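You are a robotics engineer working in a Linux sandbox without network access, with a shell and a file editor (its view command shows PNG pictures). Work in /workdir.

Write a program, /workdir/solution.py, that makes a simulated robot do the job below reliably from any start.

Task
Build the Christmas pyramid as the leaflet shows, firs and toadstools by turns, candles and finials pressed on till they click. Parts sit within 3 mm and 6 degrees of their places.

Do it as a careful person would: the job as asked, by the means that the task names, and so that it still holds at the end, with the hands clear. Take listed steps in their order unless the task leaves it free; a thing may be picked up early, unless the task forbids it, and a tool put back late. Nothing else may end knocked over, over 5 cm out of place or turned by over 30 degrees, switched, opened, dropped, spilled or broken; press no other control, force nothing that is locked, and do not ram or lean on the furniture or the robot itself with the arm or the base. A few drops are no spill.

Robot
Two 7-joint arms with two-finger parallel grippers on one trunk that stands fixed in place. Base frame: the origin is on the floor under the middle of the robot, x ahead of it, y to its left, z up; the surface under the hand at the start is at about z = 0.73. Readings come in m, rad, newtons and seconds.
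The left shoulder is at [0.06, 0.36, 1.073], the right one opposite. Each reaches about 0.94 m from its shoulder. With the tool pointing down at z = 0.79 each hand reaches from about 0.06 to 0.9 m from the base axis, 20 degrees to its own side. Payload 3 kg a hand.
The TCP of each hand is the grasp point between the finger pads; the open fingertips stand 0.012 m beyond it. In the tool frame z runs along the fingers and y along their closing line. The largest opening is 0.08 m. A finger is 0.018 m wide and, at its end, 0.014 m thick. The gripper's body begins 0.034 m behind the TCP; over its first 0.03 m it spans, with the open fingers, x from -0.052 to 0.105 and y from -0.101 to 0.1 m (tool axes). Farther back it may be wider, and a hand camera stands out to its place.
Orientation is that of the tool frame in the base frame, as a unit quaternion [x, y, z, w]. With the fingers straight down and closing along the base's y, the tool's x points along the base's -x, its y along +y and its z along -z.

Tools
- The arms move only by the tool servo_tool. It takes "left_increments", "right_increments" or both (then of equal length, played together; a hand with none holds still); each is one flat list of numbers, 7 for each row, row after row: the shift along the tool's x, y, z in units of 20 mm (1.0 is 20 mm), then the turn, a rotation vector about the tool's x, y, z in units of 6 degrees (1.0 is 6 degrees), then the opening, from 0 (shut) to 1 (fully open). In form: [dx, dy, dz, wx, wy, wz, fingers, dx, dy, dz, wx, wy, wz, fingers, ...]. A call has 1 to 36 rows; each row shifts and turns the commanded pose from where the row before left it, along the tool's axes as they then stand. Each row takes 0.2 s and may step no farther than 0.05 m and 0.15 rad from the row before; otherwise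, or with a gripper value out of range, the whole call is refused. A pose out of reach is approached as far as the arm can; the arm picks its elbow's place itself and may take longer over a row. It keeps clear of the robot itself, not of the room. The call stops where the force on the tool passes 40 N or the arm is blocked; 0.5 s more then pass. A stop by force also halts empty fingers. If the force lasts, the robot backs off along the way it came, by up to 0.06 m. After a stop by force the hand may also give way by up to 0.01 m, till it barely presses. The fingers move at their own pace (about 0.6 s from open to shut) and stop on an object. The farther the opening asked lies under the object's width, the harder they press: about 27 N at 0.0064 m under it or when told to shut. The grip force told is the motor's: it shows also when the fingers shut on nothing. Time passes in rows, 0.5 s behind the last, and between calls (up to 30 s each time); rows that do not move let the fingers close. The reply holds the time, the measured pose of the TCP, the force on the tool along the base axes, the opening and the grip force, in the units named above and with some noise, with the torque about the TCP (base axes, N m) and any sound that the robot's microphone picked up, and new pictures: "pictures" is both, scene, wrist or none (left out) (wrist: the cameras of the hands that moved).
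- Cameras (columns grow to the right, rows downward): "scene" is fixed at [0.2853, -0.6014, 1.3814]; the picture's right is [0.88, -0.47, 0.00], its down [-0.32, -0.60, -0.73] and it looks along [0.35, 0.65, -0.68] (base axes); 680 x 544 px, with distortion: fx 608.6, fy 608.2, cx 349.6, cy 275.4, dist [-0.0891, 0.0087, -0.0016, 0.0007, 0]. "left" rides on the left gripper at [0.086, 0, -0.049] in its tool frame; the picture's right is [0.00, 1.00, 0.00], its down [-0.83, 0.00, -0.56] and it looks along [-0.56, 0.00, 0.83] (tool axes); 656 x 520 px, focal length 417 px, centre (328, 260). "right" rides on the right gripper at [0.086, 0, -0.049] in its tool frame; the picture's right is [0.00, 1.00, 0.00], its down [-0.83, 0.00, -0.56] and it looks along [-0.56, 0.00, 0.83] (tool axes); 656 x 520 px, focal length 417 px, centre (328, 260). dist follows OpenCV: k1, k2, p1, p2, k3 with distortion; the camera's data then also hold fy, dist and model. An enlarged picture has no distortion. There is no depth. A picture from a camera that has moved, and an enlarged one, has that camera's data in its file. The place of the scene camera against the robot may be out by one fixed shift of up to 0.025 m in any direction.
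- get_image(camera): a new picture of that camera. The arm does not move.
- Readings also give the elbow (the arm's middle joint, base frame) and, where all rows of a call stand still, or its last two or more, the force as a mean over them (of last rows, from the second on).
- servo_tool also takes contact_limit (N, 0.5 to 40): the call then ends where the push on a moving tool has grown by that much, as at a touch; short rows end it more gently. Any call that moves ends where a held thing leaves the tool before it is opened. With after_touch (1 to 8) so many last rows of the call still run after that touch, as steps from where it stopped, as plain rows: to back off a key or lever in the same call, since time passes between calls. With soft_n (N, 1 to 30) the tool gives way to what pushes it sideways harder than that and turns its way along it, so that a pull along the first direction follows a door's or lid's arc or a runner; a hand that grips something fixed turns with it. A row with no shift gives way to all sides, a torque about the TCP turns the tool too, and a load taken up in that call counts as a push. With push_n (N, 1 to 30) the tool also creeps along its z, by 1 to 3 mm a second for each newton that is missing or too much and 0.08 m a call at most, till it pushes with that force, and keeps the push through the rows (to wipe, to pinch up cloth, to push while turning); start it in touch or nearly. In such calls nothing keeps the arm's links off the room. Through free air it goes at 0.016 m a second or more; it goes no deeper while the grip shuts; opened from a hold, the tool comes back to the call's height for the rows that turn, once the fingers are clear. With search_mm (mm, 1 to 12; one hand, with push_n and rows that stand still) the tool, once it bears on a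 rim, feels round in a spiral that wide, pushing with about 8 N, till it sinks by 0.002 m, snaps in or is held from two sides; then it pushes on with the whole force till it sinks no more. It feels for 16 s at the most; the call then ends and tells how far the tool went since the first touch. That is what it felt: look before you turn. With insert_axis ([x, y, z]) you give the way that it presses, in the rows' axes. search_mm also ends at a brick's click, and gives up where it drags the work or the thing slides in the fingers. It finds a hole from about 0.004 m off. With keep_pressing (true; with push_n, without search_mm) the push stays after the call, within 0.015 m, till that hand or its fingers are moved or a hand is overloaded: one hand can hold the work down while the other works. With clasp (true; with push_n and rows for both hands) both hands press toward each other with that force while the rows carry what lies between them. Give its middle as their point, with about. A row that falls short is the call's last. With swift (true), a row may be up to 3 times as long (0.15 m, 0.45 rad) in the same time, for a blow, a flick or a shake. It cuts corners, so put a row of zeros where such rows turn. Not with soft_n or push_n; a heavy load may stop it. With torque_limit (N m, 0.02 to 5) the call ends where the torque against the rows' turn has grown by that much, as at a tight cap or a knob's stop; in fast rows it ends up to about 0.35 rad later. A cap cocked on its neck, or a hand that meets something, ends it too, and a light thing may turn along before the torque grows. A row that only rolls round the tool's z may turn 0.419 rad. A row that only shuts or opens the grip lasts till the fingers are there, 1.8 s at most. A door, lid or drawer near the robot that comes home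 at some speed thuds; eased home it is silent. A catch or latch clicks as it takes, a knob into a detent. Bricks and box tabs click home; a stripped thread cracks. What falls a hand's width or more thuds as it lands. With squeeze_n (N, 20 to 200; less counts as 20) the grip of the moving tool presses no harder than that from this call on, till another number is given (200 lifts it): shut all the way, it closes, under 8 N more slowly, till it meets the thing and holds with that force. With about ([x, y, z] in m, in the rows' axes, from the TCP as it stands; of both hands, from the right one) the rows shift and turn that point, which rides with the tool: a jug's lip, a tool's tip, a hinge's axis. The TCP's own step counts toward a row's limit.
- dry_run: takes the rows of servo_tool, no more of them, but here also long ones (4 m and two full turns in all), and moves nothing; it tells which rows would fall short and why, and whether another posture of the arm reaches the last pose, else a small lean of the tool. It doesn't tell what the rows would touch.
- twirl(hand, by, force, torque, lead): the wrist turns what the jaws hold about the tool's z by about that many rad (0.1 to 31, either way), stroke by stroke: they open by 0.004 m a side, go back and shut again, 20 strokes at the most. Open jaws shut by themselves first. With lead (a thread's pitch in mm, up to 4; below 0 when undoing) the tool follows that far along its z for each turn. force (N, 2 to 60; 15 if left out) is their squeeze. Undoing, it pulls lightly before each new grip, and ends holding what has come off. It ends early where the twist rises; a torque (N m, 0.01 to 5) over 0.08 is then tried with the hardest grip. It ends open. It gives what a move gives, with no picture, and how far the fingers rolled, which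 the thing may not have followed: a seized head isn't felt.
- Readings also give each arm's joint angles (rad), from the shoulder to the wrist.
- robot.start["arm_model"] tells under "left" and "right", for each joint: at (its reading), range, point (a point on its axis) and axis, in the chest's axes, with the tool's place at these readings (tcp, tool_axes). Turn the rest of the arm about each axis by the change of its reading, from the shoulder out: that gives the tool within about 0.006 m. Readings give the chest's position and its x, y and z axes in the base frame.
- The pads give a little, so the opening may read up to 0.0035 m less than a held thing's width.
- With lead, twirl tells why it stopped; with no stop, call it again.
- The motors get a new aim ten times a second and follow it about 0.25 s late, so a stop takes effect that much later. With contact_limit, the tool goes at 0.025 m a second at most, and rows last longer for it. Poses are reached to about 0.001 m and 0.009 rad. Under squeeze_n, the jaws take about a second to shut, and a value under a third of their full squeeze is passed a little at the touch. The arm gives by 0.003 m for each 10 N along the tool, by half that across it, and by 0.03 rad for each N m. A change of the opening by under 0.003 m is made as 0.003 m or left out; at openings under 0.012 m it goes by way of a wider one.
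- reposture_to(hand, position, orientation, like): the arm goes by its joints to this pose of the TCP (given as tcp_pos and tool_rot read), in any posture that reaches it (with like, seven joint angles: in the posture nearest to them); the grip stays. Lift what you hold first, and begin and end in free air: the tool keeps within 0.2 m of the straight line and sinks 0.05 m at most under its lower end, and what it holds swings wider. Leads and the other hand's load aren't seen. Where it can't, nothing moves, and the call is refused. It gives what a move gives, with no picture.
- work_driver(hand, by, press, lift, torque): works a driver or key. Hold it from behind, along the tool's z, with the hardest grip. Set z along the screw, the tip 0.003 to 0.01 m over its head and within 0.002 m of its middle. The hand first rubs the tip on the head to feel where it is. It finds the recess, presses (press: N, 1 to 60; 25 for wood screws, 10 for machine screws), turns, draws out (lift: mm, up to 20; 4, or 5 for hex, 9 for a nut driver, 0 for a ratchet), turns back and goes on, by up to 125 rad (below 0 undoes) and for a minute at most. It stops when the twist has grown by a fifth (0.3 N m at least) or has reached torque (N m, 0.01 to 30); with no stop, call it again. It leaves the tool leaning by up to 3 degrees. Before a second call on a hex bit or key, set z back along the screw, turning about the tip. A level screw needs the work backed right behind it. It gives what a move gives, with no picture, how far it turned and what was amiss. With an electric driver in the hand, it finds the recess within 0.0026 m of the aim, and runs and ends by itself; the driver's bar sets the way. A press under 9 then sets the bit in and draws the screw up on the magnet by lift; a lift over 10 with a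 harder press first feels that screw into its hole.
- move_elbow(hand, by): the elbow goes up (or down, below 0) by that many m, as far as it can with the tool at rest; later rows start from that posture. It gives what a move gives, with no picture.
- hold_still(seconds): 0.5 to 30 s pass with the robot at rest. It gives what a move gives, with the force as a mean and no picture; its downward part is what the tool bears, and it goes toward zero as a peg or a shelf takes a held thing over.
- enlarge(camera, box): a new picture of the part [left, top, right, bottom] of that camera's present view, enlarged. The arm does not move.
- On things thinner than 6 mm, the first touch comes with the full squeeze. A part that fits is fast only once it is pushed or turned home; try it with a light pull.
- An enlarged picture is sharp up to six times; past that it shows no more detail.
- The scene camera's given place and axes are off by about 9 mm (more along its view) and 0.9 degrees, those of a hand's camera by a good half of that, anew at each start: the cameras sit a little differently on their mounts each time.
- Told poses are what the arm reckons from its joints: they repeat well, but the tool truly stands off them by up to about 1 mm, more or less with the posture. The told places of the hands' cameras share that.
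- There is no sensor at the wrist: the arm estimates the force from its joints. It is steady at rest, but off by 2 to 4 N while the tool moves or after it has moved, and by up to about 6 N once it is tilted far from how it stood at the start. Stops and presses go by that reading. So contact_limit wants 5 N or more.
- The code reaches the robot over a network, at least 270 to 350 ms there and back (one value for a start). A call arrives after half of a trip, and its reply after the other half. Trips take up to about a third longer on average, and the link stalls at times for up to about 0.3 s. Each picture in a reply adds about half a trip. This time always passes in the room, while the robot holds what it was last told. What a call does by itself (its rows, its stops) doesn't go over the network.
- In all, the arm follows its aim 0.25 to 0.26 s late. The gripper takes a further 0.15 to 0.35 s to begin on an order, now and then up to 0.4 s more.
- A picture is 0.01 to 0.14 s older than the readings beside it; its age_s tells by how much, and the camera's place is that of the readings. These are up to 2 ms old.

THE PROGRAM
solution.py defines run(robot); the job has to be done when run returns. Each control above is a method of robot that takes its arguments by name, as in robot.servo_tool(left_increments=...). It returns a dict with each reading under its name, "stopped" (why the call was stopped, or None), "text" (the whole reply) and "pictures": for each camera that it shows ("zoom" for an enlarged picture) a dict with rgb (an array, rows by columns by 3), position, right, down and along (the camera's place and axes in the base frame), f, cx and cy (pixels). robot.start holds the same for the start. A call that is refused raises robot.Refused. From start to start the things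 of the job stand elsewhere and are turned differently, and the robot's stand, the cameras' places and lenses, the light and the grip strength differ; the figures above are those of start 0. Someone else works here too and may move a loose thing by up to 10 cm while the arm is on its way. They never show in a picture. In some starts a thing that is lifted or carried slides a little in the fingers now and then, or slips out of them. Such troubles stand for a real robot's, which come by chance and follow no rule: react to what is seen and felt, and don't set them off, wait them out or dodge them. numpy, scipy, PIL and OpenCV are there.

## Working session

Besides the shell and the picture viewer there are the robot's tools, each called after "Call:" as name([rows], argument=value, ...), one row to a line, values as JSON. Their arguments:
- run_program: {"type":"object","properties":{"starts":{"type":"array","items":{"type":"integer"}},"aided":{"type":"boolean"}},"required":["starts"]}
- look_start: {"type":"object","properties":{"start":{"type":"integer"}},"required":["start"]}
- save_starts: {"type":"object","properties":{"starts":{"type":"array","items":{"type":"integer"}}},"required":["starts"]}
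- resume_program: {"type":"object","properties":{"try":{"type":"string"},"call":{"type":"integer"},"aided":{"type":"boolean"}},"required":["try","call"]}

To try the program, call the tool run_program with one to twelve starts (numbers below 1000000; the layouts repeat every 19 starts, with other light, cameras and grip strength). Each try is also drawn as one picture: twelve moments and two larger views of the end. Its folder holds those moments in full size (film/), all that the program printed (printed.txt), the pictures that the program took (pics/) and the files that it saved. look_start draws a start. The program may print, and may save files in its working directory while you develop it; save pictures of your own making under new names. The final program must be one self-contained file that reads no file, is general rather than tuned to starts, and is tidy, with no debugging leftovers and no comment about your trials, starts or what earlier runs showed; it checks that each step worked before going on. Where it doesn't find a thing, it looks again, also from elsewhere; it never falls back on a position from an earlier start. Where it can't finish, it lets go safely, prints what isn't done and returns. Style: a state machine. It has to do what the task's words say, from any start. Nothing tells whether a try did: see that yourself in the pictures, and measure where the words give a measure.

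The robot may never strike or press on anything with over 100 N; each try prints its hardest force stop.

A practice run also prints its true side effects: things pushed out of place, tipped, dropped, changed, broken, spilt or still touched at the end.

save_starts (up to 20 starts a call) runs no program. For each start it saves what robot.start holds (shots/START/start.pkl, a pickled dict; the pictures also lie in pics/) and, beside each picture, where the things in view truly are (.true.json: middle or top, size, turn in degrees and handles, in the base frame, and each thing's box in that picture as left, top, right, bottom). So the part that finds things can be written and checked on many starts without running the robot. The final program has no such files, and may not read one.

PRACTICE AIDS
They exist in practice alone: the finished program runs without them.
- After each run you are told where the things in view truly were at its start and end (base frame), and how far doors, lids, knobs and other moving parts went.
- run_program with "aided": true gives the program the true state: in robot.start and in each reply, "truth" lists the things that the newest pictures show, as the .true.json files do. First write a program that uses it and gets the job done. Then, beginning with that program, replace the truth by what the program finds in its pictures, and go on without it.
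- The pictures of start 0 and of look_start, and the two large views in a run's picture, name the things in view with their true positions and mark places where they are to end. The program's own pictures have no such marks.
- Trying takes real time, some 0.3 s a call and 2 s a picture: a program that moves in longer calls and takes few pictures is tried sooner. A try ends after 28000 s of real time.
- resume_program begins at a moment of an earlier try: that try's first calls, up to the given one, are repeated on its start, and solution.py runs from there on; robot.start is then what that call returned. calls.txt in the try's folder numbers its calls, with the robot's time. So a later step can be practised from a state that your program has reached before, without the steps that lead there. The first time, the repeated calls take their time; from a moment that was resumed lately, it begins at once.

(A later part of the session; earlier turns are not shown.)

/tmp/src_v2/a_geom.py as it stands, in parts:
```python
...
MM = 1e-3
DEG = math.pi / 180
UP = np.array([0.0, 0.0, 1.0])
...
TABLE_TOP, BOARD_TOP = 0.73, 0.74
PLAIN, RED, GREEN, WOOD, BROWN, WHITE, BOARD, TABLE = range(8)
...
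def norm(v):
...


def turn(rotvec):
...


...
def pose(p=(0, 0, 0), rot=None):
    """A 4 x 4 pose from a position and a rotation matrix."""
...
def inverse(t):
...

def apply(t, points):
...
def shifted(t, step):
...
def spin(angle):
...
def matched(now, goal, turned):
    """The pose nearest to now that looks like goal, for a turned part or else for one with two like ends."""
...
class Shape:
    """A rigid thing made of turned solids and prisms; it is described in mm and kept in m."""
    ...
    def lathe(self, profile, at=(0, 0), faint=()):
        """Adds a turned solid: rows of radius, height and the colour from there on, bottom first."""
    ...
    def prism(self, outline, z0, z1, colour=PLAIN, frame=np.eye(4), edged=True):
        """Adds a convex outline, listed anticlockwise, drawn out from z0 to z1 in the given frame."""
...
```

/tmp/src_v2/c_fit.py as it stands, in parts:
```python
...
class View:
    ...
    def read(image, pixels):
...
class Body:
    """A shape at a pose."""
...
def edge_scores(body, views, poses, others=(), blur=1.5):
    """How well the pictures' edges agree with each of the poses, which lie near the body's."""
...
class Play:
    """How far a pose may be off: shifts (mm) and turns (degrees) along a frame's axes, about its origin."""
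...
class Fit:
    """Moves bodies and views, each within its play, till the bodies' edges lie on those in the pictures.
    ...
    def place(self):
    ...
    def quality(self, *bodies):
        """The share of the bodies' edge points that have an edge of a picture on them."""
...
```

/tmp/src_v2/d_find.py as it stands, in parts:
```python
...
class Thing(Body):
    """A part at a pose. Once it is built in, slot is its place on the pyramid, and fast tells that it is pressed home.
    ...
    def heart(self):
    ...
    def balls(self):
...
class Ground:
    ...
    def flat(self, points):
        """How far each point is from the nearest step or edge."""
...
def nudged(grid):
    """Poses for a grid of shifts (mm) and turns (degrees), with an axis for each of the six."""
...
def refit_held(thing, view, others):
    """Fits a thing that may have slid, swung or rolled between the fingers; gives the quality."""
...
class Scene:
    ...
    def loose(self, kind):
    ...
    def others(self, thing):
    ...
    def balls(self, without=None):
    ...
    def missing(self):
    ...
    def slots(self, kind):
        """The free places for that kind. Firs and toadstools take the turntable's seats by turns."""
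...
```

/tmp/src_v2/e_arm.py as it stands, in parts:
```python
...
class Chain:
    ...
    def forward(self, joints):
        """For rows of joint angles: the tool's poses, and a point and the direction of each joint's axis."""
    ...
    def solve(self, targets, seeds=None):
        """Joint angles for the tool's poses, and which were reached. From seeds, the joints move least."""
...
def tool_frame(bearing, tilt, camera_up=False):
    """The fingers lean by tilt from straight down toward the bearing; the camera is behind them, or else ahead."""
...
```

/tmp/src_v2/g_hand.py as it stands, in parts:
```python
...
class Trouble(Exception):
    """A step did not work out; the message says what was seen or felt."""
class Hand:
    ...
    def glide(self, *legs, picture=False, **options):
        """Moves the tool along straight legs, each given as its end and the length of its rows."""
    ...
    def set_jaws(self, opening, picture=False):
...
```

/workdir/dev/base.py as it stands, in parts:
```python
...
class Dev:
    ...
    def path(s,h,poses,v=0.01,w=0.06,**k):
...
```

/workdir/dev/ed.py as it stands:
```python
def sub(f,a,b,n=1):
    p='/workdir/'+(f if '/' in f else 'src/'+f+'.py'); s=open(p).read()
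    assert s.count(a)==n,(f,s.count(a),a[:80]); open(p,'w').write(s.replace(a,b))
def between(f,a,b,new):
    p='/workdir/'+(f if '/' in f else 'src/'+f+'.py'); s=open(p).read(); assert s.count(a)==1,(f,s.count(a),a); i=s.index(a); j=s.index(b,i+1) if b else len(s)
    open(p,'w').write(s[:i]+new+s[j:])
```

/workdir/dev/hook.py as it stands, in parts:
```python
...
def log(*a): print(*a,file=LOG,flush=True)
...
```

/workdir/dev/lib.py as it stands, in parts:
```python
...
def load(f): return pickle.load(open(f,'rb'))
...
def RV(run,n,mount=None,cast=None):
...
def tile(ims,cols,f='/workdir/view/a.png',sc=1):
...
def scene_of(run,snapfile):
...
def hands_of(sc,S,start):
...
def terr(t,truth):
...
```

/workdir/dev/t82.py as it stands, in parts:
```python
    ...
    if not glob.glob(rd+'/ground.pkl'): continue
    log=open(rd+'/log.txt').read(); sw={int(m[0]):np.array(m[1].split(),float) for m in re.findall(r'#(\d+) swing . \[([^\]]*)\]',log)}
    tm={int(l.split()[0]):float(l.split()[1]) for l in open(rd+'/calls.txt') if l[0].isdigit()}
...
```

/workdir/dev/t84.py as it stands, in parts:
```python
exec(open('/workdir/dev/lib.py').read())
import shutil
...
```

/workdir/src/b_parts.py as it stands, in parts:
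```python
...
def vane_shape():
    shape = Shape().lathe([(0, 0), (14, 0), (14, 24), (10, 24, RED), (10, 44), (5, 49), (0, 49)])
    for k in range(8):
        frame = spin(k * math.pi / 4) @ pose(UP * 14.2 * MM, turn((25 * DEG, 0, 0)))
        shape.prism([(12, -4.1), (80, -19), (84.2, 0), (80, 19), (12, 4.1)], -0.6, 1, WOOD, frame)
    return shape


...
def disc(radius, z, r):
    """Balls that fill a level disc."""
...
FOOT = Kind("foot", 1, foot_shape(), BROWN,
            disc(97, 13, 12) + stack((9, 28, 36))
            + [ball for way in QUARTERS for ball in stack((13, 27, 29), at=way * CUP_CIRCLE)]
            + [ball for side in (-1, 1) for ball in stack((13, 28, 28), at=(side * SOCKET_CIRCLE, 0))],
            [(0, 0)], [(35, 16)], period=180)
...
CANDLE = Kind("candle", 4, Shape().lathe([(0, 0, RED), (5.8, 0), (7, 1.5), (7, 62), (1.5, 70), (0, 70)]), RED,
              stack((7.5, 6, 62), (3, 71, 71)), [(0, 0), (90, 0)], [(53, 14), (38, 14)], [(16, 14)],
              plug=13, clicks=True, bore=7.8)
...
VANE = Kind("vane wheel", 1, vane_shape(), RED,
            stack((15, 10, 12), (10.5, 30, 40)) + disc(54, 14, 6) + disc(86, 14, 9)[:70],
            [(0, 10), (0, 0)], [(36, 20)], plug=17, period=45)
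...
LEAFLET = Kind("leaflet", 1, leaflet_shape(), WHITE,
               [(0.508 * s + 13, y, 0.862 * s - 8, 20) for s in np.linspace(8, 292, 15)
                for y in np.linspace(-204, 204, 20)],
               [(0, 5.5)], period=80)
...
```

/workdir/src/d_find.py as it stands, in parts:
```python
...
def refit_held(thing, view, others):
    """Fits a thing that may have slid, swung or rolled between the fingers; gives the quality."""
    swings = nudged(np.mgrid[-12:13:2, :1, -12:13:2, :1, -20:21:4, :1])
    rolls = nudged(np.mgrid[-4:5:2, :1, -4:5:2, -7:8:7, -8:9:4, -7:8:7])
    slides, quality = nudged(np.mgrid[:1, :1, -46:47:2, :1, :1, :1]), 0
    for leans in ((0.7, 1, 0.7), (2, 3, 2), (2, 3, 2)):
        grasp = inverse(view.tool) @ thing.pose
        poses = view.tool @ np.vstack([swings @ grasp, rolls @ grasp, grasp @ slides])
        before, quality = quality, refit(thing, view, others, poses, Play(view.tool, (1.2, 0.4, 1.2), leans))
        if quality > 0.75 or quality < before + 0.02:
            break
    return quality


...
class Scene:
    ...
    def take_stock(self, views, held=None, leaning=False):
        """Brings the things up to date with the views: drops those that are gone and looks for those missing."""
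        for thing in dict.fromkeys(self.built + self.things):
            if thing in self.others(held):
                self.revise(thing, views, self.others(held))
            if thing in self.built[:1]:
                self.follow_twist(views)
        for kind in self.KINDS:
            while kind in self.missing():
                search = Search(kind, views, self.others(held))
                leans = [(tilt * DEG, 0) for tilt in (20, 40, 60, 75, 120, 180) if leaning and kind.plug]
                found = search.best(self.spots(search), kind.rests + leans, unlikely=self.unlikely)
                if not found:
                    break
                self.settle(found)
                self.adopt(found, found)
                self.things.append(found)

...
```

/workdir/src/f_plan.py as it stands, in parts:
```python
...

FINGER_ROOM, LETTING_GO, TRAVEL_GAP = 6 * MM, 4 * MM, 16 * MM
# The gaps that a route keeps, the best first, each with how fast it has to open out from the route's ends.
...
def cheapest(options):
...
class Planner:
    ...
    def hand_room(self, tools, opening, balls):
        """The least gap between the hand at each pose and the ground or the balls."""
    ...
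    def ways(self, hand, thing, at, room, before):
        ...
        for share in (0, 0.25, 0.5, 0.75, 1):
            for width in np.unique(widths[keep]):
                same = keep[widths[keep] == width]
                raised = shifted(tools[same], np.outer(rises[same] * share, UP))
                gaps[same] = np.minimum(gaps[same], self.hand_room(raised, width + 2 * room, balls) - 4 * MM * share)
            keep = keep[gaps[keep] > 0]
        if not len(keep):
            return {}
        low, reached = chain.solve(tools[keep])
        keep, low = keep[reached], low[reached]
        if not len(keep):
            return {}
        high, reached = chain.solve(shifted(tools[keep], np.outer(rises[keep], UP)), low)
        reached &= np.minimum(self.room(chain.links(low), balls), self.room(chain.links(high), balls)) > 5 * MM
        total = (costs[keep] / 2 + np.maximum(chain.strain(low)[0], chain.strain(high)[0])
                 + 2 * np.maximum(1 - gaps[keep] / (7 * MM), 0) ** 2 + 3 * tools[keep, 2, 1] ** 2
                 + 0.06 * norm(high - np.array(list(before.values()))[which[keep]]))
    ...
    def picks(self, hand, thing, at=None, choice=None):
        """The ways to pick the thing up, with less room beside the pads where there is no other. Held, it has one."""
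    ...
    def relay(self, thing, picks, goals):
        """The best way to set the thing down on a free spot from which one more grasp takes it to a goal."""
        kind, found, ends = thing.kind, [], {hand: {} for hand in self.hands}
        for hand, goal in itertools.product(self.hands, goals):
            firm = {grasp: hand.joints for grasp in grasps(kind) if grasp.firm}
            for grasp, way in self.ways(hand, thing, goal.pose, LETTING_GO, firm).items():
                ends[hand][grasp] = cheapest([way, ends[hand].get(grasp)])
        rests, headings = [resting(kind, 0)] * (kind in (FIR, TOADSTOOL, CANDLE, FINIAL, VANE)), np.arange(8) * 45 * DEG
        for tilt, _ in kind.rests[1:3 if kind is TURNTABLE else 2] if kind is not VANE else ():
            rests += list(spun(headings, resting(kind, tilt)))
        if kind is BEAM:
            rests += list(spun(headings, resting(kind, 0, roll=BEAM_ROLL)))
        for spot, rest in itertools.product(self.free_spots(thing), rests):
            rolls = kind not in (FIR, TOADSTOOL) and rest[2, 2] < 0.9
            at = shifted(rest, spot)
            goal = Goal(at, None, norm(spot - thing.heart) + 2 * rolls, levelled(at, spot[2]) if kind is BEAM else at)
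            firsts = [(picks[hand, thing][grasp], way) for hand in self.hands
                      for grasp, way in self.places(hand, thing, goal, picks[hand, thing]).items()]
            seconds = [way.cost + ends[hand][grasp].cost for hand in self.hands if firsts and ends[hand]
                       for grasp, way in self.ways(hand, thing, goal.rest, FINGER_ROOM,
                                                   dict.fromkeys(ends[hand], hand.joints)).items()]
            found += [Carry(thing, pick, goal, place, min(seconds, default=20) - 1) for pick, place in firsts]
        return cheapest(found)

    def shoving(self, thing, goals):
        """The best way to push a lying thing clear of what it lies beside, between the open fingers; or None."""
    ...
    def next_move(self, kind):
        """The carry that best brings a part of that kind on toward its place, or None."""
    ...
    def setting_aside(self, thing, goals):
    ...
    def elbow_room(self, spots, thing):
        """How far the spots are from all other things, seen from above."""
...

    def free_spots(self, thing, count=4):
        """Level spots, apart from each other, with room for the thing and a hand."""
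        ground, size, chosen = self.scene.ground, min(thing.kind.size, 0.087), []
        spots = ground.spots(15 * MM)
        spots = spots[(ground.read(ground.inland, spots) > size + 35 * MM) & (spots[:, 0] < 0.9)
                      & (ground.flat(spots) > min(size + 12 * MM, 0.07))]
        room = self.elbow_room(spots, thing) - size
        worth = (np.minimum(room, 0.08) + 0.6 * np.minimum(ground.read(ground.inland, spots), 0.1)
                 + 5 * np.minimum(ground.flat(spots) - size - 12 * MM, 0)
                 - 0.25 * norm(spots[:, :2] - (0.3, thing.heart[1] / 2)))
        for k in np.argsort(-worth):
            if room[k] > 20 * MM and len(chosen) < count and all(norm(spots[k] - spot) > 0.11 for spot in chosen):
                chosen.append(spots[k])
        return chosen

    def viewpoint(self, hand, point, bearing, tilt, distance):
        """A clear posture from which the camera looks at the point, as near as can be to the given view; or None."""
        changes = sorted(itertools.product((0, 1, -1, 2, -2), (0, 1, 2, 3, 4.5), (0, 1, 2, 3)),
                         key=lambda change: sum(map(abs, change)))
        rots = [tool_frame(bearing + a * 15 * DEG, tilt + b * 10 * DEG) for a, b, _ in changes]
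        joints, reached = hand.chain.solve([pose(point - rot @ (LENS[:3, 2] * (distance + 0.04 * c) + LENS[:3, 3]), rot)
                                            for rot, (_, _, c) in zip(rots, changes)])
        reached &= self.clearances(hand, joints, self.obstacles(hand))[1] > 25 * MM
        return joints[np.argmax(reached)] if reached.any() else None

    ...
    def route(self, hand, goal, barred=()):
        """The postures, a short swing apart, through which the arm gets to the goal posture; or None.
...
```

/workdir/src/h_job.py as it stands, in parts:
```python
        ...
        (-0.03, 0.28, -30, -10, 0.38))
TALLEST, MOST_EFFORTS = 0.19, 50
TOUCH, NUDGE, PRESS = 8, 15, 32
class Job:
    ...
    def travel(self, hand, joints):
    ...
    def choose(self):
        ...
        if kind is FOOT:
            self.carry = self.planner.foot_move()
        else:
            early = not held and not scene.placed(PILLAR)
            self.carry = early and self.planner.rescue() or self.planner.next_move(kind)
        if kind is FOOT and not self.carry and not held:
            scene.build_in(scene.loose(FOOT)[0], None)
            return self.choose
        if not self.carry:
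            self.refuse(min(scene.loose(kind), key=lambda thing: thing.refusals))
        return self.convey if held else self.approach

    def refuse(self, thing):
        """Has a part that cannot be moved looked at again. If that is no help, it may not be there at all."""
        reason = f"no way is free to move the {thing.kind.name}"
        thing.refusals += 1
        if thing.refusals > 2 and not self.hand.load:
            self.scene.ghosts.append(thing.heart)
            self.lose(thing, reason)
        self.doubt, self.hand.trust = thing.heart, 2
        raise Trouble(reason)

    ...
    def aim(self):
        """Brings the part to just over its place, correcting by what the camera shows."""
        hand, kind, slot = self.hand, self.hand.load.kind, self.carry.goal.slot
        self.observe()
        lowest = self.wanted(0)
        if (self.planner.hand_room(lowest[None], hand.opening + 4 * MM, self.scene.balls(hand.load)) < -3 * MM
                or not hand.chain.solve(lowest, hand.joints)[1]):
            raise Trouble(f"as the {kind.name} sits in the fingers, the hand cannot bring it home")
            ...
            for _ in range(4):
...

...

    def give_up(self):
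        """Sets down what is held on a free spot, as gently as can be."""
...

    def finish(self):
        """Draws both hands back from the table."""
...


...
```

View /workdir/view/a.png

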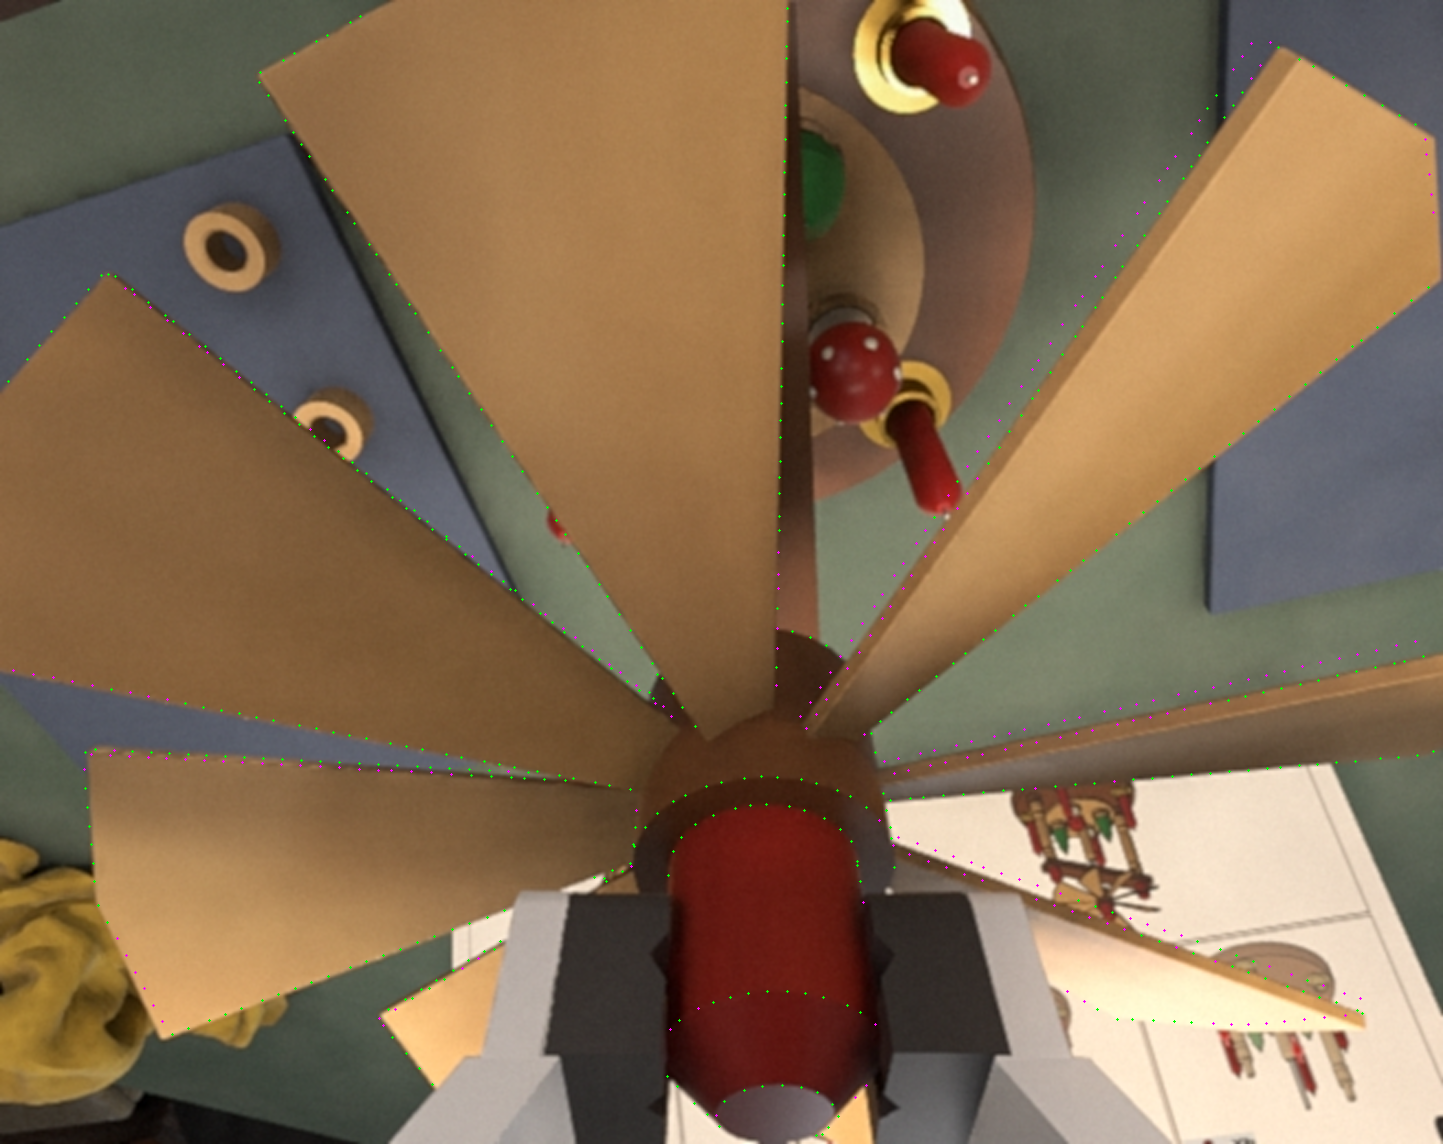

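```bash
cd /workdir && export OMP_NUM_THREADS=1 OPENBLAS_NUM_THREADS=1; cat > dev/t85.py <<'E'
exec(open('/workdir/dev/lib.py').read())
import os
data=[]
for r in sorted(glob.glob('runs/02[568]_start*')+glob.glob('runs/03[04]_start*')):
    L=open(r+'/log.txt').read()
    if 'plan vane' not in L: continue
    run=os.path.basename(r); tail=L[L.index('plan vane'):]
    m=re.findall(r'INSERT t=\d+ call (\d+) view (\d+)',tail)
    if not m: continue
    sc,S=scene_of(run,'s%03d_insert'%int(m[0][0])); j,mm,c,g,l,w,jw=S['hands'][S['hand']]
    v=RV(run,int(m[0][1])); data.append((run,v,v.tool@g))
data=data[::2]; print(len(data))
def shape(p):
    z,pitch,lo,hi,w0,r1,w1,r2=p
    s=Shape().lathe([(0, 0), (14, 0), (14, 24), (10, 24, RED), (10, 44), (5, 49), (0, 49)])
    for k in range(8):
        s.prism([(12,-w0),(r1,-w1),(r2,0),(r1,w1),(12,w0)],lo,hi,WOOD,spin(k*math.pi/4)@pose(UP*z*MM,turn((pitch*DEG,0,0))))
    return s
def score(p,keep=False):
    s=shape(p); out=[]
    for i,(run,v,at) in enumerate(data):
        b=Body(s,at); f=Fit([(b,v)],[([b],Play(v.tool,(1.2,.4,1.2),(.7,1,.7)))],[],1.0*MM); out.append(f.quality(b)+edge_scores(b,[v],b.pose[None],blur=1)[0])
        if keep: data[i]=(run,v,b.pose)
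    return np.mean(out)
p=np.array([14.2,25,-.6,1,4.1,80,19,84.2]); best=score(p); print(best,flush=True)
steps=np.array([.8,1.5,.4,.4,.4,.8,.6,.8])
for it in range(4):
    for k in range(8):
        for sg in (1,-1):
            moved=False
            while True:
                q=p.copy(); q[k]+=sg*steps[k]; s=score(q)
                if s>best+1e-3: p,best,moved=q,s,True
                else: break
            if moved: break
    best=score(p,True); print(it,p.round(2).tolist(),best,flush=True); steps*=.65
E
timeout 570 python3 dev/t85.py
```

```text
13
1.2644940901377664
0 [14.2, 28.0, -0.6, 1.0, 3.7, 80.0, 19.0, 84.2] 1.5894564280563057
1 [14.72, 28.0, -0.86, 1.0, 3.7, 80.0, 19.0, 84.2] 1.6888231426478577
2 [14.72, 28.0, -0.69, 1.0, 3.7, 80.0, 19.0, 84.2] 1.6943279042917208
3 [14.72, 28.0, -0.69, 1.0, 3.81, 80.0, 19.0, 84.2] 1.6973224365200275
```

```bash
cd /workdir && export OMP_NUM_THREADS=1 OPENBLAS_NUM_THREADS=1; sed -e '/^p=np.array/,$d' dev/t85.py > /tmp/b.py; cat >> /tmp/b.py <<'E'
for _ in range(2): score([14.72, 28.0, -0.69, 1.0, 3.81, 80.0, 19.0, 84.2],True)
for p in ([14.72, 28.0, -0.69, 1.0, 3.81, 80.0, 19.0, 84.2],[15,28,-.8,.8,3.8,80,19,84.2],[15,28,-.8,.8,4,80,19,84],[14.9,28,-.85,.85,3.8,80,19,84.2],[15,28,-.9,.9,3.8,80,19,84.2],[15,28,-.8,.8,3.7,80,19,84.4]): print(p,score(p))
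s=shape([15,28,-.8,.8,3.8,80,19,84.2])
for run,v,at in data:
    t=Thing(VANE,at,s); q=Fit([(t,v)],[([t],Play(v.tool,(1.2,.4,1.2),(.7,1,.7)))],[],1.0*MM).quality(t); print(run,'%.2f'%q,terr(t,v.truth))
E
python3 /tmp/b.py
```

```text
13
[14.72, 28.0, -0.69, 1.0, 3.81, 80.0, 19.0, 84.2] 1.7011886842511703
[15, 28, -0.8, 0.8, 3.8, 80, 19, 84.2] 1.6974366785680173
[15, 28, -0.8, 0.8, 4, 80, 19, 84] 1.6894300929350514
[14.9, 28, -0.85, 0.85, 3.8, 80, 19, 84.2] 1.698790765973902
[15, 28, -0.9, 0.9, 3.8, 80, 19, 84.2] 1.697283008950983
[15, 28, -0.8, 0.8, 3.7, 80, 19, 84.4] 1.684806752885238
025_start105 0.94 err [1.9 0.6 0.2] tilt 0/0
025_start207 0.94 err [-0.6  1.5 -0.6] tilt 0/0
025_start219 0.94 err [ 1.3 -0.4  0.4] tilt 1/1
026_start304 0.86 err [ 1.6  1.  -0.4] tilt 0/0
026_start306 0.93 err [ 0.2  1.6 -0.2] tilt 1/1
026_start318 0.91 err [ 2.3 -0.2 -1.1] tilt 1/1
028_start309 0.93 err [-1.1  0.8  0.5] tilt 1/1
028_start311 0.92 err [ 0.6  0.7 -0.2] tilt 1/0
028_start313 0.93 err [-0.2  0.4 -0.6] tilt 1/0
030_start316 0.91 err [-0.3  0.7  0.7] tilt 1/1
030_start319 0.95 err [ 0.1  1.4 -0.3] tilt 0/0
034_start324 0.94 err [ 1.5  1.8 -0.7] tilt 1/0
034_start333 0.98 err [1.2 1.1 0.5] tilt 0/0
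```

```bash
cd /workdir && export OMP_NUM_THREADS=1 OPENBLAS_NUM_THREADS=1; cat > /tmp/e.py <<'E'
exec(open('dev/ed.py').read())
sub('b_parts','''pose(UP * 14.2 * MM, turn((25 * DEG, 0, 0)))
        shape.prism([(12, -4.1), (80, -19), (84.2, 0), (80, 19), (12, 4.1)], -0.6, 1, WOOD, frame)''','''pose(UP * 15 * MM, turn((28 * DEG, 0, 0)))
        shape.prism([(12, -3.8), (80, -19), (84.2, 0), (80, 19), (12, 3.8)], -0.8, 0.8, WOOD, frame)''')
sub('b_parts','disc(54, 14, 6) + disc(86, 14, 9)[:70]','disc(54, 15, 6) + disc(86, 15, 9)[:70]')
sub('d_find','''    slides, quality = nudged(np.mgrid[:1, :1, -46:47:2, :1, :1, :1]), 0
''','''    slides, quality = nudged(np.mgrid[:1, :1, -46:47:2, :1, :1, :1]), 0
    if thing.kind.turned and thing.kind.period:
        slides = np.vstack([slides, nudged(np.mgrid[:1, :1, -12:13:1.5, :1, :1, -22.5:23:1.5])])
''')
E
python3 /tmp/e.py; cat > /tmp/a.py <<'E'
exec(open('/workdir/dev/lib.py').read())
run='034_start322'; sc,S=scene_of(run,'s275_aim'); j,m,c,g,l,w,jw=S['hands'][S['hand']]
for n in (87,92):
    v=RV(run,n); t=sc.things[l]; t.pose=v.tool@g; t0=time.time()
    q=refit_held(t,v,sc.others(t)); print(q,terr(t,v.truth),time.time()-t0)
for run,snap in (('034_start322','s288_choose'),('034_start340','s245_choose')):
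    sc,S=scene_of(run,snap); H,P=hands_of(sc,S,int(run[9:])); h=H[S['hand']]; t=h.load
    print(run,t.kind.name,h.name,h.grasp[:3,3]*1e3,h.grasp[:3,2]*10,h.opening,'spots',[s*1e3 for s in P.free_spots(t)])
    for trust in (3,0):
        h.trust=trust; c=P.next_move(t.kind); print(trust,c and (c.cost,c.goal.slot))
E
python3 /tmp/a.py; grep -n 'plan candle' runs/034_start340/log.txt | head; awk '/AIM t=.* call 24[0-9]/{f=1} f{print; n++} n>14{exit}' runs/034_start340/log.txt | cut -c1-200
```

```text
0.9172932330827067 err [-0.1  1.7 -0.4] tilt 0/0 0.3607614040374756
0.92 err [ 1.2 -0.  -0.3] tilt 0/0 0.29738330841064453
034_start322 vane wheel right [ 0.2  0.  38.7] [ -0.  -0. -10.] 0.02 spots [array([600., 580., 730.]), array([ 885., -320.,  730.]), array([720., 580., 730.]), array([795., 130., 730.])]
3 (np.float64(0.05870744454635587), <__main__.Slot object at 0x7fdef0c497f0>)
0 None
034_start340 candle right [13.6 -0.  55.8] [-2.9  0.  -9.6] 0.014 spots [array([720., 190., 740.]), array([720., 310., 740.]), array([825.,  85., 730.]), array([855., -35., 730.])]
3 None
0 None
446:  plan candle right cost 0.2 twist 0 slot tilts 15/15 low at [-0.8  0.  55.9] open 26
494:  plan candle right cost 0.2 twist 0 slot tilts 15/15 low at [-0.8  0.  55.9] open 26
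541:  plan candle right cost 0.3 twist 0 slot tilts 30/30 up at [-1.5  0.  55.6] open 26
590:  plan candle right cost 0.8 twist 0 slot tilts 15/15 low at [-0.8  0.  55.9] open 26
AIM t=583 call 242 view 76
   #243 servo r rows 1 lim None -> z 133.7 F [-1.7, 0.1, -1.5] open 13.0  
    refit v77 q 0.95 [-1.4  0.   1.5] [ 0.3  1.2 -0.1] err [-0.6 -2.   0.9] tilt 1/0 z0 76
    sight v77 True q 0.90 [ 0.  -1.6  2.3] err [-0.3 -1.3  0.6] tilt 0/0 z0 0 tt lean [ 0.3 -1.2] yaw -179
    lag [ 0.2 -0.1  0. ] off [-0.5  0.3 50.5]
  TROUBLE as the candle sits in the fingers, the hand cannot bring it home
RECOVER t=584 call 243 view 77
   #244 servo r rows 2 lim None -> z 133.7 F [-2.0, 0.1, -1.3] open 13.0  
   #245 servo r rows 1 lim None -> z 133.7 F [-1.9, 0.0, -1.4] open 13.0  
    refit v78 q 0.95 [-0.6  0.   0.2] [ 0.   0.7 -0. ] err [-0.8 -2.4  0.8] tilt 2/0 z0 76
CHOOSE t=587 call 245 view 78
  TROUBLE no way is free to move the candle
RECOVER t=587 call 245 view 78
    refit v78 q 0.95 [-0.2  0.   0.1] [ 0.   0.3 -0. ] err [-0.8 -2.6  0.8] tilt 2/0 z0 76
CHOOSE t=587 call 245 view 78
```

```bash
cd /workdir; export OMP_NUM_THREADS=1 OPENBLAS_NUM_THREADS=1; grep -n '28 \* DEG' src/b_parts.py; cat > /tmp/a.py <<'E'
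exec(open('/workdir/dev/lib.py').read())
for run,snap in (('034_start322','s288_choose'),('034_start340','s245_choose')):
    sc,S=scene_of(run,snap); H,P=hands_of(sc,S,int(run[9:])); h=H[S['hand']]; t=h.load
    print(run,[ (x.kind.name,(x.heart*1e3).round()) for x in sc.things if x.kind in (FOOT,LEAFLET) or x not in sc.built])
    g=sc.ground; im=np.dstack([g.boards*200,g.table*120,np.uint8((g.ceiling>.745)*255)]).copy()
    for b in sc.balls(t): cv2.circle(im,tuple(((b[:2]-g.CORNER)/g.CELL)[::-1].astype(int).tolist()),int(b[3]/g.CELL),(200,200,200),1)
    for s in P.free_spots(t): cv2.circle(im,tuple(((s[:2]-g.CORNER)/g.CELL)[::-1].astype(int).tolist()),5,(0,255,255),-1)
    cv2.imwrite('/tmp/%s.png'%run,im[::-1,::-1])
tile([cv2.imread('/tmp/%s.png'%r) for r in('034_start322','034_start340')],2)
E
python3 /tmp/a.py; sed -n 1,142p src/e_arm.py
```

```text
41:        frame = spin(k * math.pi / 4) @ pose(UP * 15 * MM, turn((28 * DEG, 0, 0)))
034_start322 [('foot', array([590.,  91., 753.])), ('leaflet', array([942.,  77., 765.])), ('vane wheel', array([ 591.,   91., 1001.]))]
034_start340 [('foot', array([638., -23., 751.])), ('leaflet', array([994.,  -6., 765.])), ('vane wheel', array([ 794., -269.,  787.])), ('beam', array([591., 263., 754.])), ('candle', array([698.,  21., 839.])), ('finial', array([ 598., -428.,  740.])), ('finial', array([ 631., -291.,  751.]))]


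# ------------------------------------------------------------------ the arms' geometry

class Chain:
    """The joints of one arm."""

    EASY = np.array([0.0, 0.3, 0.0, 1.9, 0.0, 1.2, -0.8])

    def __init__(self, start, hand):
        model = start["arm_model"][hand]
        chest = pose(start["chest position"], Rotation.from_matrix(np.array(start["chest axes"]).T).as_matrix())
        self.zero = np.array(model["at"])
        self.low, self.high = (np.array(model["range"]) + (0.14, -0.14)).T
        self.low[3] = 0.72
        self.points = apply(chest, model["point"])
        self.axes = unit(model["axis"]) @ chest[:3, :3].T
        self.cross = np.array([np.cross(np.eye(3), axis) for axis in self.axes])
        self.tool = chest @ pose(model["tcp"], Rotation.from_matrix(np.array(model["tool_axes"]).T).as_matrix())
        self.samples = np.random.default_rng(0).uniform((-1.2, -0.6, -0.7, 0.9, -1.9, -0.4, -3.5),
                                                        (1.2, 1.3, 0.7, 2.7, 1.9, 2.4, 1.9), (12000, 7))
        tools = self.forward(self.samples)[0]
        self.samples = self.samples[(np.abs(tools[:, 2, 3] - 0.92) < 0.25) & (tools[:, 0, 3] > 0.25)]
        self.features = self.describe(self.forward(self.samples)[0])

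    @staticmethod
    def describe(tools):
        return np.hstack([tools[:, :3, 3] * 4, tools[:, :3, 0], tools[:, :3, 2]]).astype(np.float32)

    def forward(self, joints):
        """For rows of joint angles: the tool's poses, and a point and the direction of each joint's axis."""
        joints = np.atleast_2d(joints)
        moved = np.tile(np.eye(4), (len(joints), 1, 1))
        points, axes = np.empty((2, len(joints), 7, 3))
        for i, cross in enumerate(self.cross):
            rot = moved[:, :3, :3]
            points[:, i], axes[:, i] = rot @ self.points[i] + moved[:, :3, 3], rot @ self.axes[i]
            angle = (joints[:, i] - self.zero[i])[:, None, None]
            moved[:, :3, :3] = rot @ (np.eye(3) + np.sin(angle) * cross + (1 - np.cos(angle)) * (cross @ cross))
            moved[:, :3, 3] = points[:, i] - moved[:, :3, :3] @ self.points[i]
        return moved @ self.tool, points, axes

    def solve(self, targets, seeds=None):
        """Joint angles for the tool's poses, and which were reached. From seeds, the joints move least."""
        targets = np.reshape(targets, (-1, 4, 4))
        if seeds is None:
            nearness = self.describe(targets) @ self.features.T - np.sum(self.features ** 2, 1) / 2
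            joints, easing = self.samples[np.argmax(nearness, 1)], np.r_[np.full(14, 0.3), np.zeros(8)]
        else:
            joints, easing = np.array(np.broadcast_to(seeds, (len(targets), 7))), np.zeros(12)
        for ease in easing:
            tools, points, axes = self.forward(joints)
            error = np.hstack([targets[:, :3, 3] - tools[:, :3, 3],
                               np.cross(tools[:, :3, :3], targets[:, :3, :3], axis=1).sum(2) * 0.15])
            across = np.concatenate([np.cross(axes, tools[:, None, :3, 3] - points), axes * 0.3], 2)
            free = np.where((joints <= self.low) | (joints >= self.high), 0.05, 1.0)[:, :, None]
            jacobian = np.swapaxes(across, 1, 2)
            drift = -ease * self.strain(joints)[1][:, :, None]
            step = drift + across * free @ np.linalg.solve(jacobian @ (across * free) + np.eye(6) * 1e-4,
                                                           error[:, :, None] - jacobian @ drift)
            step = step[:, :, 0] / np.maximum(1, np.abs(step).max(1) / 0.4)
            joints = np.clip(joints + step, self.low, self.high)
        return joints, norm(error) < 0.3 * MM

    def strain(self, joints):
        """How awkward postures are, and the slope of that."""
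        weights = np.array([0.1, 0, 0.5, 0, 0.1, 0, 0.02])
        under, over = np.maximum(self.low + 0.35 - joints, 0), np.maximum(joints - self.high + 0.35, 0)
        cost = np.sum(weights * (joints - self.EASY) ** 2 / 2 + 4 * (under ** 2 + over ** 2) / 2, -1)
        return cost, weights * (joints - self.EASY) + 4 * (over - under)

    def links(self, joints):
        """Balls round the forearm from the elbow on, round the shell on its side, and round the wrist."""
        tools, points, axes = self.forward(joints)
        elbow, wrist, head = points[:, 3], points[:, 5], tools[:, :3, 3] - tools[:, :3, 2] * 0.205
        line = [elbow + (wrist - elbow) * share for share in np.linspace(0, 1, 7)]
        inward = axes[:, 4] * np.sign(self.axes[4] @ (self.points[3] - self.points[5]))
        shell = [wrist + inward * back - axes[:, 5] * out for back, out in ((0, 0.078), (0.07, 0.072), (0.14, 0.06))]
        middles = np.stack(line + shell + [(wrist + head) / 2, head], 1)
        radii = np.array([0.08] * 7 + [0.066, 0.06, 0.055, 0.07, 0.07])
        return np.dstack([middles, np.broadcast_to(radii, middles.shape[:2])])


def hand_boxes(opening):
    """The +y half of a hand as rounded boxes in the tool's frame, with room to spare: middles, halves, radii."""
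    o = opening / 2 / MM
    rows = np.array([(-7, 7, o + 2, o + 12, -5, 10, 3), (-8, 8, o + 5, o + 18, -14, -5, 3.5),
                     (-9, 9, o + 10, o + 24, -34, -14, 4), (-27, 27, -1, 97, -100, -39, 8),
                     (-40, 40, -1, 92, -160, -105, 10), (-51, 0, -1, 17, -80, -44, 4),
                     (40, 75, -1, 1, -82, -66, 12), (83, 91, -1, 5, -62, -54, 18)]) * MM
    low, high = rows[:, 0:6:2], rows[:, 1:6:2]
    return (low + high) / 2, (high - low) / 2, rows[:, 6]


def hand_gap(tools, opening, balls, first_box=0):
    """For each of the tool's poses, the least gap between the hand and the balls."""
    gap = np.full(len(tools), 0.1)
    if len(tools) and len(balls):
        low, high = tools[:, :3, 3].min(0) - 0.2, tools[:, :3, 3].max(0) + 0.2
        balls = balls[np.all((balls[:, :3] > low) & (balls[:, :3] < high), 1)].astype(np.float32)
        local = (balls[:, :3] - tools[:, None, :3, 3].astype(np.float32)) @ tools[:, :3, :3].astype(np.float32)
        x, y, z = local[..., 0], np.abs(local[..., 1]), local[..., 2]
        for middle, half, radius in list(zip(*(part.astype(np.float32) for part in hand_boxes(opening))))[first_box:]:
            squares = sum(np.maximum(np.abs(v - m) - h, 0) ** 2 for v, m, h in zip((x, y, z), middle, half))
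            gap = np.minimum(gap, np.min(np.sqrt(squares) - balls[:, 3], 1, initial=1) - radius)
    return gap


def hand_corners(opening):
    """Balls at the corners of the hand's boxes and along the fingertips' outer edges, in the tool's frame."""
    middles, halves, radii = hand_boxes(opening)
    signs = np.array(list(itertools.product((-1, 1), repeat=3)))
    half = np.column_stack([(middles[:, None] + halves[:, None] * signs).reshape(-1, 3), np.repeat(radii, 8)])
    half = np.vstack([half, np.array([(x, opening / 2 / MM + 13, 10, 3) for x in (-7, -2.3, 2.3, 7)]) * MM])
    return np.vstack([half, half * (1, -1, 1, 1)])


def carried(poses, balls):
    """The balls as they stand at each of the poses."""
    middles = balls[:, :3] @ np.swapaxes(poses[..., :3, :3], -1, -2) + poses[..., None, :3, 3]
    return np.concatenate([middles, np.broadcast_to(balls[:, 3:], middles.shape[:-1] + (1,))], -1)


def ball_gap(sets, balls):
    """For each set of balls, its least gap to the other balls."""
    gap = np.full(len(sets), 0.1)
    if sets.size and len(balls):
        reach = sets[..., 3].max() + balls[:, 3].max() + 0.03
        low, high = sets[..., :3].min((0, 1)) - reach, sets[..., :3].max((0, 1)) + reach
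        balls = balls[np.all((balls[:, :3] > low) & (balls[:, :3] < high), 1)]
        own, other = sets[..., :3], balls[:, :3]
        squares = np.sum(own ** 2, -1)[..., None] + np.sum(other ** 2, 1) - 2 * own @ other.T
        gap = np.min(np.sqrt(np.maximum(squares, 0)) - balls[:, 3] - sets[..., 3:], (1, 2), initial=0.1)
    return gap


def tool_frame(bearing, tilt, camera_up=False):
    """The fingers lean by tilt from straight down toward the bearing; the camera is behind them, or else ahead."""
    way = heading(bearing)
    z = math.sin(tilt) * way - math.cos(tilt) * UP
    x = (math.cos(tilt) * way + math.sin(tilt) * UP) * (1 if camera_up else -1)
    return np.column_stack([x, np.cross(z, x), z])
```

View /workdir/view/a.png

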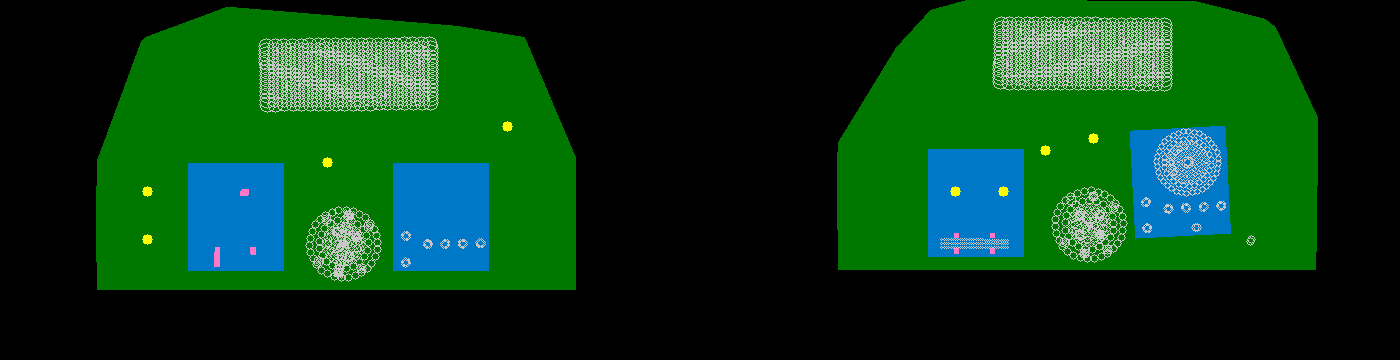

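```bash
cd /workdir && export OMP_NUM_THREADS=1 OPENBLAS_NUM_THREADS=1; cat > /tmp/a.py <<'E'
exec(open('/workdir/dev/lib.py').read())
np.set_printoptions(precision=2)
st=load('shots/0/start.pkl'); print(st['arm_model']['right']['range'])
sc,S=scene_of('034_start340','s243_recover'); H,P=hands_of(sc,S,340); h=H[S['hand']]; t=h.load; print(h.joints,h.tool[:3,3])
slot=sc.slots(CANDLE)[0]; low=matched(h.tool@h.grasp,slot.pose,True)@inverse(h.grasp)
print('room',P.hand_room(low[None],h.opening+4*MM,sc.balls(t))*1e3)
for lim in(.72,.65,.6,.5):
    h.chain.low[3]=lim; print(lim,h.chain.solve(low,h.joints))
# lowest j4 seen in all runs at insert/press
import os
vals=[]
for f in glob.glob('runs/0[23]*/s*_release.pkl')+glob.glob('runs/0[23]*/s*_lift.pkl'):
    S=load(f); vals.append((S['hands'][S['hand']][0][3],f))
print(sorted(vals)[:12])
E
python3 /tmp/a.py; grep -h -i 'reach\|short' runs/0[0-3]*/calls.txt | cut -c1-220 | sort | uniq -c | sort -rn | head -5;  grep -h -i 'refus' runs/0[0-3]*/log.txt | cut -c1-200 | sed 's/[0-9.-]\+/N/g' | sort | uniq -c | sort -rn | head
```

```text
[[-2.86234, 2.86234], [-1.72788, 1.72788], [-2.86234, 2.86234], [0.10472, 3.03687], [-2.86234, 2.86234], [-0.57596, 3.12414], [-3.64774, 2.07694]]
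[ 0.38  1.14  0.42  0.82 -0.49  1.49 -3.47] [0.7  0.02 0.86]
room [6.94]
0.72 (array([[ 0.42,  1.26,  0.37,  0.72, -0.48,  1.48, -3.49]]), array([False]))
0.65 (array([[ 0.41,  1.26,  0.4 ,  0.71, -0.51,  1.49, -3.48]]), array([ True]))
0.6 (array([[ 0.41,  1.26,  0.4 ,  0.71, -0.51,  1.49, -3.48]]), array([ True]))
0.5 (array([[ 0.41,  1.26,  0.4 ,  0.71, -0.51,  1.49, -3.48]]), array([ True]))
[(np.float64(0.66), 'runs/028_start313/s233_release.pkl'), (np.float64(0.672), 'runs/024_start216/s093_lift.pkl'), (np.float64(0.714), 'runs/028_start311/s094_lift.pkl'), (np.float64(0.777), 'runs/028_start310/s256_release.pkl'), (np.float64(0.778), 'runs/028_start308/s187_release.pkl'), (np.float64(0.78), 'runs/024_start214/s078_release.pkl'), (np.float64(0.791), 'runs/025_start207/s208_release.pkl'), (np.float64(0.796), 'runs/024_start213/s191_release.pkl'), (np.float64(0.801), 'runs/034_start325/s220_lift.pkl'), (np.float64(0.808), 'runs/026_start306/s185_release.pkl'), (np.float64(0.81), 'runs/022_start211/s179_lift.pkl'), (np.float64(0.824), 'runs/023_start196/s252_release.pkl')]
     20    REFUSED reposture_to it found no way there; nothing moved
```

```bash
cd /workdir && export OMP_NUM_THREADS=1 OPENBLAS_NUM_THREADS=1; cat dev/ed.py; cat > /tmp/e.py <<'E'
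exec(open('dev/ed.py').read())
sub('e_arm','''    def solve(self, targets, seeds=None):
        """Joint angles for the tool's poses, and which were reached. From seeds, the joints move least."""
        targets = np.reshape(targets, (-1, 4, 4))
''','''    def solve(self, targets, seeds=None, in_need=False):
        """Joint angles for the tool's poses, and which were reached. From seeds, the joints move least.

        In need, they may use up most of the reserve that is kept at the ends of their ranges.
        """
        targets, low, high = np.reshape(targets, (-1, 4, 4)), self.low - 0.11 * in_need, self.high + 0.11 * in_need
''')
sub('e_arm','free = np.where((joints <= self.low) | (joints >= self.high), 0.05, 1.0)','free = np.where((joints <= low) | (joints >= high), 0.05, 1.0)')
sub('e_arm','joints = np.clip(joints + step, self.low, self.high)','joints = np.clip(joints + step, low, high)')
sub('f_plan','low, reached = chain.solve(tools[keep])','low, reached = chain.solve(tools[keep], in_need=hand.load is thing)')
sub('h_job','hand.chain.solve(lowest, hand.joints)[1]','hand.chain.solve(lowest, hand.joints, in_need=True)[1]')
sub('f_plan','''        for spot, rest in itertools.product(self.free_spots(thing), rests):
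            rolls =''','''        spots, usable = self.free_spots(thing, [hand for hand in self.hands if picks[hand, thing]]), set()
        for spot, rest in itertools.product(spots, rests):
            if len(usable | {tuple(spot)}) > 4:
                break
            rolls =''')
sub('f_plan','''for pick, place in firsts]
        return cheapest(found)
''','''for pick, place in firsts]
            usable |= {tuple(spot) for _ in firsts}
        return cheapest(found)
''')
between('f_plan','    def free_spots(','    def viewpoint(','''    def free_spots(self, thing, hands):
        """Level spots, apart from each other, with room for the thing and a hand; those that the hands reach first."""
        ground, size, chosen = self.scene.ground, min(thing.kind.size, 0.087), []
        spots = ground.spots(15 * MM)
        spots = spots[(ground.read(ground.inland, spots) > size + 35 * MM) & (spots[:, 0] < 0.9)
                      & (ground.flat(spots) > min(size + 12 * MM, 0.07))]
        room = self.elbow_room(spots, thing) - size
        worth = (np.minimum(room, 0.08) + 0.6 * np.minimum(ground.read(ground.inland, spots), 0.1)
                 + 5 * np.minimum(ground.flat(spots) - size - 12 * MM, 0)
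                 - 0.25 * norm(spots[:, :2] - (0.3, thing.heart[1] / 2)))
        stretch = np.array([norm(spots[:, :2] - hand.chain.points[0, :2]) for hand in hands])
        for k in np.argsort(np.maximum(np.min(stretch, 0, initial=2) - 0.74, 0) - worth):
            if room[k] > 20 * MM and len(chosen) < 9 and all(norm(spots[k] - spot) > 0.11 for spot in chosen):
                chosen.append(spots[k])
        return chosen if hands else []

    def unloading(self, hand):
        """A posture in which the hand has its load over a free spot, however that is turned then; or None."""
        carry = self.setting_aside(hand.load, [])
        postures = [carry.place.joints] if carry else []
        for spot, rot in itertools.product(self.free_spots(hand.load, [hand]), (hand.tool[:3, :3], tool_frame(0, 0))):
            joints, reached = hand.chain.solve(pose(spot + UP * TALLEST - rot @ apply(hand.grasp, hand.load.kind.middle), rot))
            postures += list(joints[reached])
        return next((joints for joints in postures if self.route(hand, joints) is not None), None)

''')
sub('f_plan','''            joints, reached = hand.chain.solve(pose(spot + UP * TALLEST - rot @ apply(hand.grasp, hand.load.kind.middle), rot))
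''','''            over = spot + UP * TALLEST - rot @ apply(hand.grasp, hand.load.kind.middle)
            joints, reached = hand.chain.solve(pose(over, rot))
''')
sub('f_plan','FINGER_ROOM, LETTING_GO, TRAVEL_GAP = 6 * MM, 4 * MM, 16 * MM','FINGER_ROOM, LETTING_GO, TRAVEL_GAP, TALLEST = 6 * MM, 4 * MM, 16 * MM, 190 * MM')
sub('h_job','TALLEST, MOST_EFFORTS = 0.19, 50','MOST_EFFORTS = 50')
sub('h_job','''        if not self.carry:
            self.refuse(min(scene.loose(kind), key=lambda thing: thing.refusals))
''','''        if not self.carry and held and held.refusals:
            return self.unload
        if not self.carry:
            self.refuse(held or min(scene.loose(kind), key=lambda thing: thing.refusals))
''')
sub('h_job','if thing.refusals > 2 and not self.hand.load:','if thing.refusals > 2:')
between('h_job','    def give_up(','    def finish(','''    def unload(self):
        """Sets the load down on a free spot as gently as can be, however it is turned."""
        hand, thing = self.hand, self.hand.load
        joints = self.planner.unloading(hand)
        if joints is None:
            raise Trouble(f"no spot is free for the {thing.kind.name}")
        self.travel(hand, joints)
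        start = hand.aim
        hand.glide((shifted(start, UP * (TABLE_TOP - start[2, 3])), 4 * MM), contact_limit=TOUCH)
        thing.pose, hand.load = hand.tool @ hand.grasp, None
        hand.set_jaws(hand.opening + 2 * LETTING_GO)
        hand.glide((start, 10 * MM))
        self.doubt, self.searches = thing.heart, 0
        return self.choose

    def give_up(self):
        if self.hand.load:
            self.unload()
        return self.finish

''')
sub('d_find','''        """Brings the things up to date with the views: drops those that are gone and looks for those missing."""
        for thing in dict.fromkeys(self.built + self.things):
            if thing in self.others(held):
''','''        """Brings the things up to date with the views: drops those that are gone and looks for those missing.

        Views past a load show too little to take a part off the pyramid's list.
        """
        for thing in dict.fromkeys(self.built + self.things):
            if thing in self.others(held) and not (held and thing.slot):
''')
E
python3 /tmp/e.py; grep -n "give_up" dev/hook.py | head; cat > /tmp/a.py <<'E'
exec(open('/workdir/dev/lib.py').read())
for run,snap in (('034_start322','s288_choose'),('034_start340','s245_choose')):
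    sc,S=scene_of(run,snap); H,P=hands_of(sc,S,int(run[9:])); h=H[S['hand']]; t=h.load
    print(run,t.kind.name,h.name,'spots',[s*1e3 for s in P.free_spots(t,[h])])
    for trust in (3,0):
        t0=time.time(); h.trust=trust; c=P.next_move(t.kind); print(trust,c and (c.cost,c.goal.slot,c.goal.pose[:3,3]*1e3),time.time()-t0)
    print(h.chain.forward(P.unloading(h))[0][0][:3,3]*1e3)
E
python3 /tmp/a.py; awk 'length>120' src/*.py
```

```text
def sub(f,a,b,n=1):
    p='/workdir/'+(f if '/' in f else 'src/'+f+'.py'); s=open(p).read()
    assert s.count(a)==n,(f,s.count(a),a[:80]); open(p,'w').write(s.replace(a,b))
def between(f,a,b,new):
    p='/workdir/'+(f if '/' in f else 'src/'+f+'.py'); s=open(p).read(); assert s.count(a)==1,(f,s.count(a),a); i=s.index(a); j=s.index(b,i+1) if b else len(s)
    open(p,'w').write(s[:i]+new+s[j:])
60:for _n in 'orient survey review search choose approach lower shove grip twist lift convey aim insert press tamp release check recover inspect give_up finish'.split():
034_start322 vane wheel right spots [array([ 735., -365.,  730.]), array([ 885., -320.,  730.]), array([795.,  70., 730.]), array([ 720., -140.,  740.]), array([600., 580., 730.]), array([720., 580., 730.]), array([900., 460., 730.])]
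3 (np.float64(0.05870744454635587), <__main__.Slot object at 0x7f83fa5534d0>, array([589.3,  90.5, 917.5])) 0.03139543533325195
0 (np.float64(-0.43015334862625954), None, array([ 720., -140.,  740.])) 0.5286242961883545
[ 720.1 -140.   828.7]
034_start340 candle right spots [array([ 720., -485.,  730.]), array([ 600., -515.,  730.]), array([795., -65., 730.]), array([ 840., -470.,  730.]), array([720., 190., 740.]), array([765.,  85., 730.]), array([870.,  25., 730.]), array([675., 295., 740.]), array([600., 445., 730.])]
3 (np.float64(0.3383749623583263), None, array([ 720., -485.,  730.])) 1.001711130142212
0 (np.float64(0.3383749623583263), None, array([ 720., -485.,  730.])) 0.9382755756378174
[796.1 -68.2 839. ]
```

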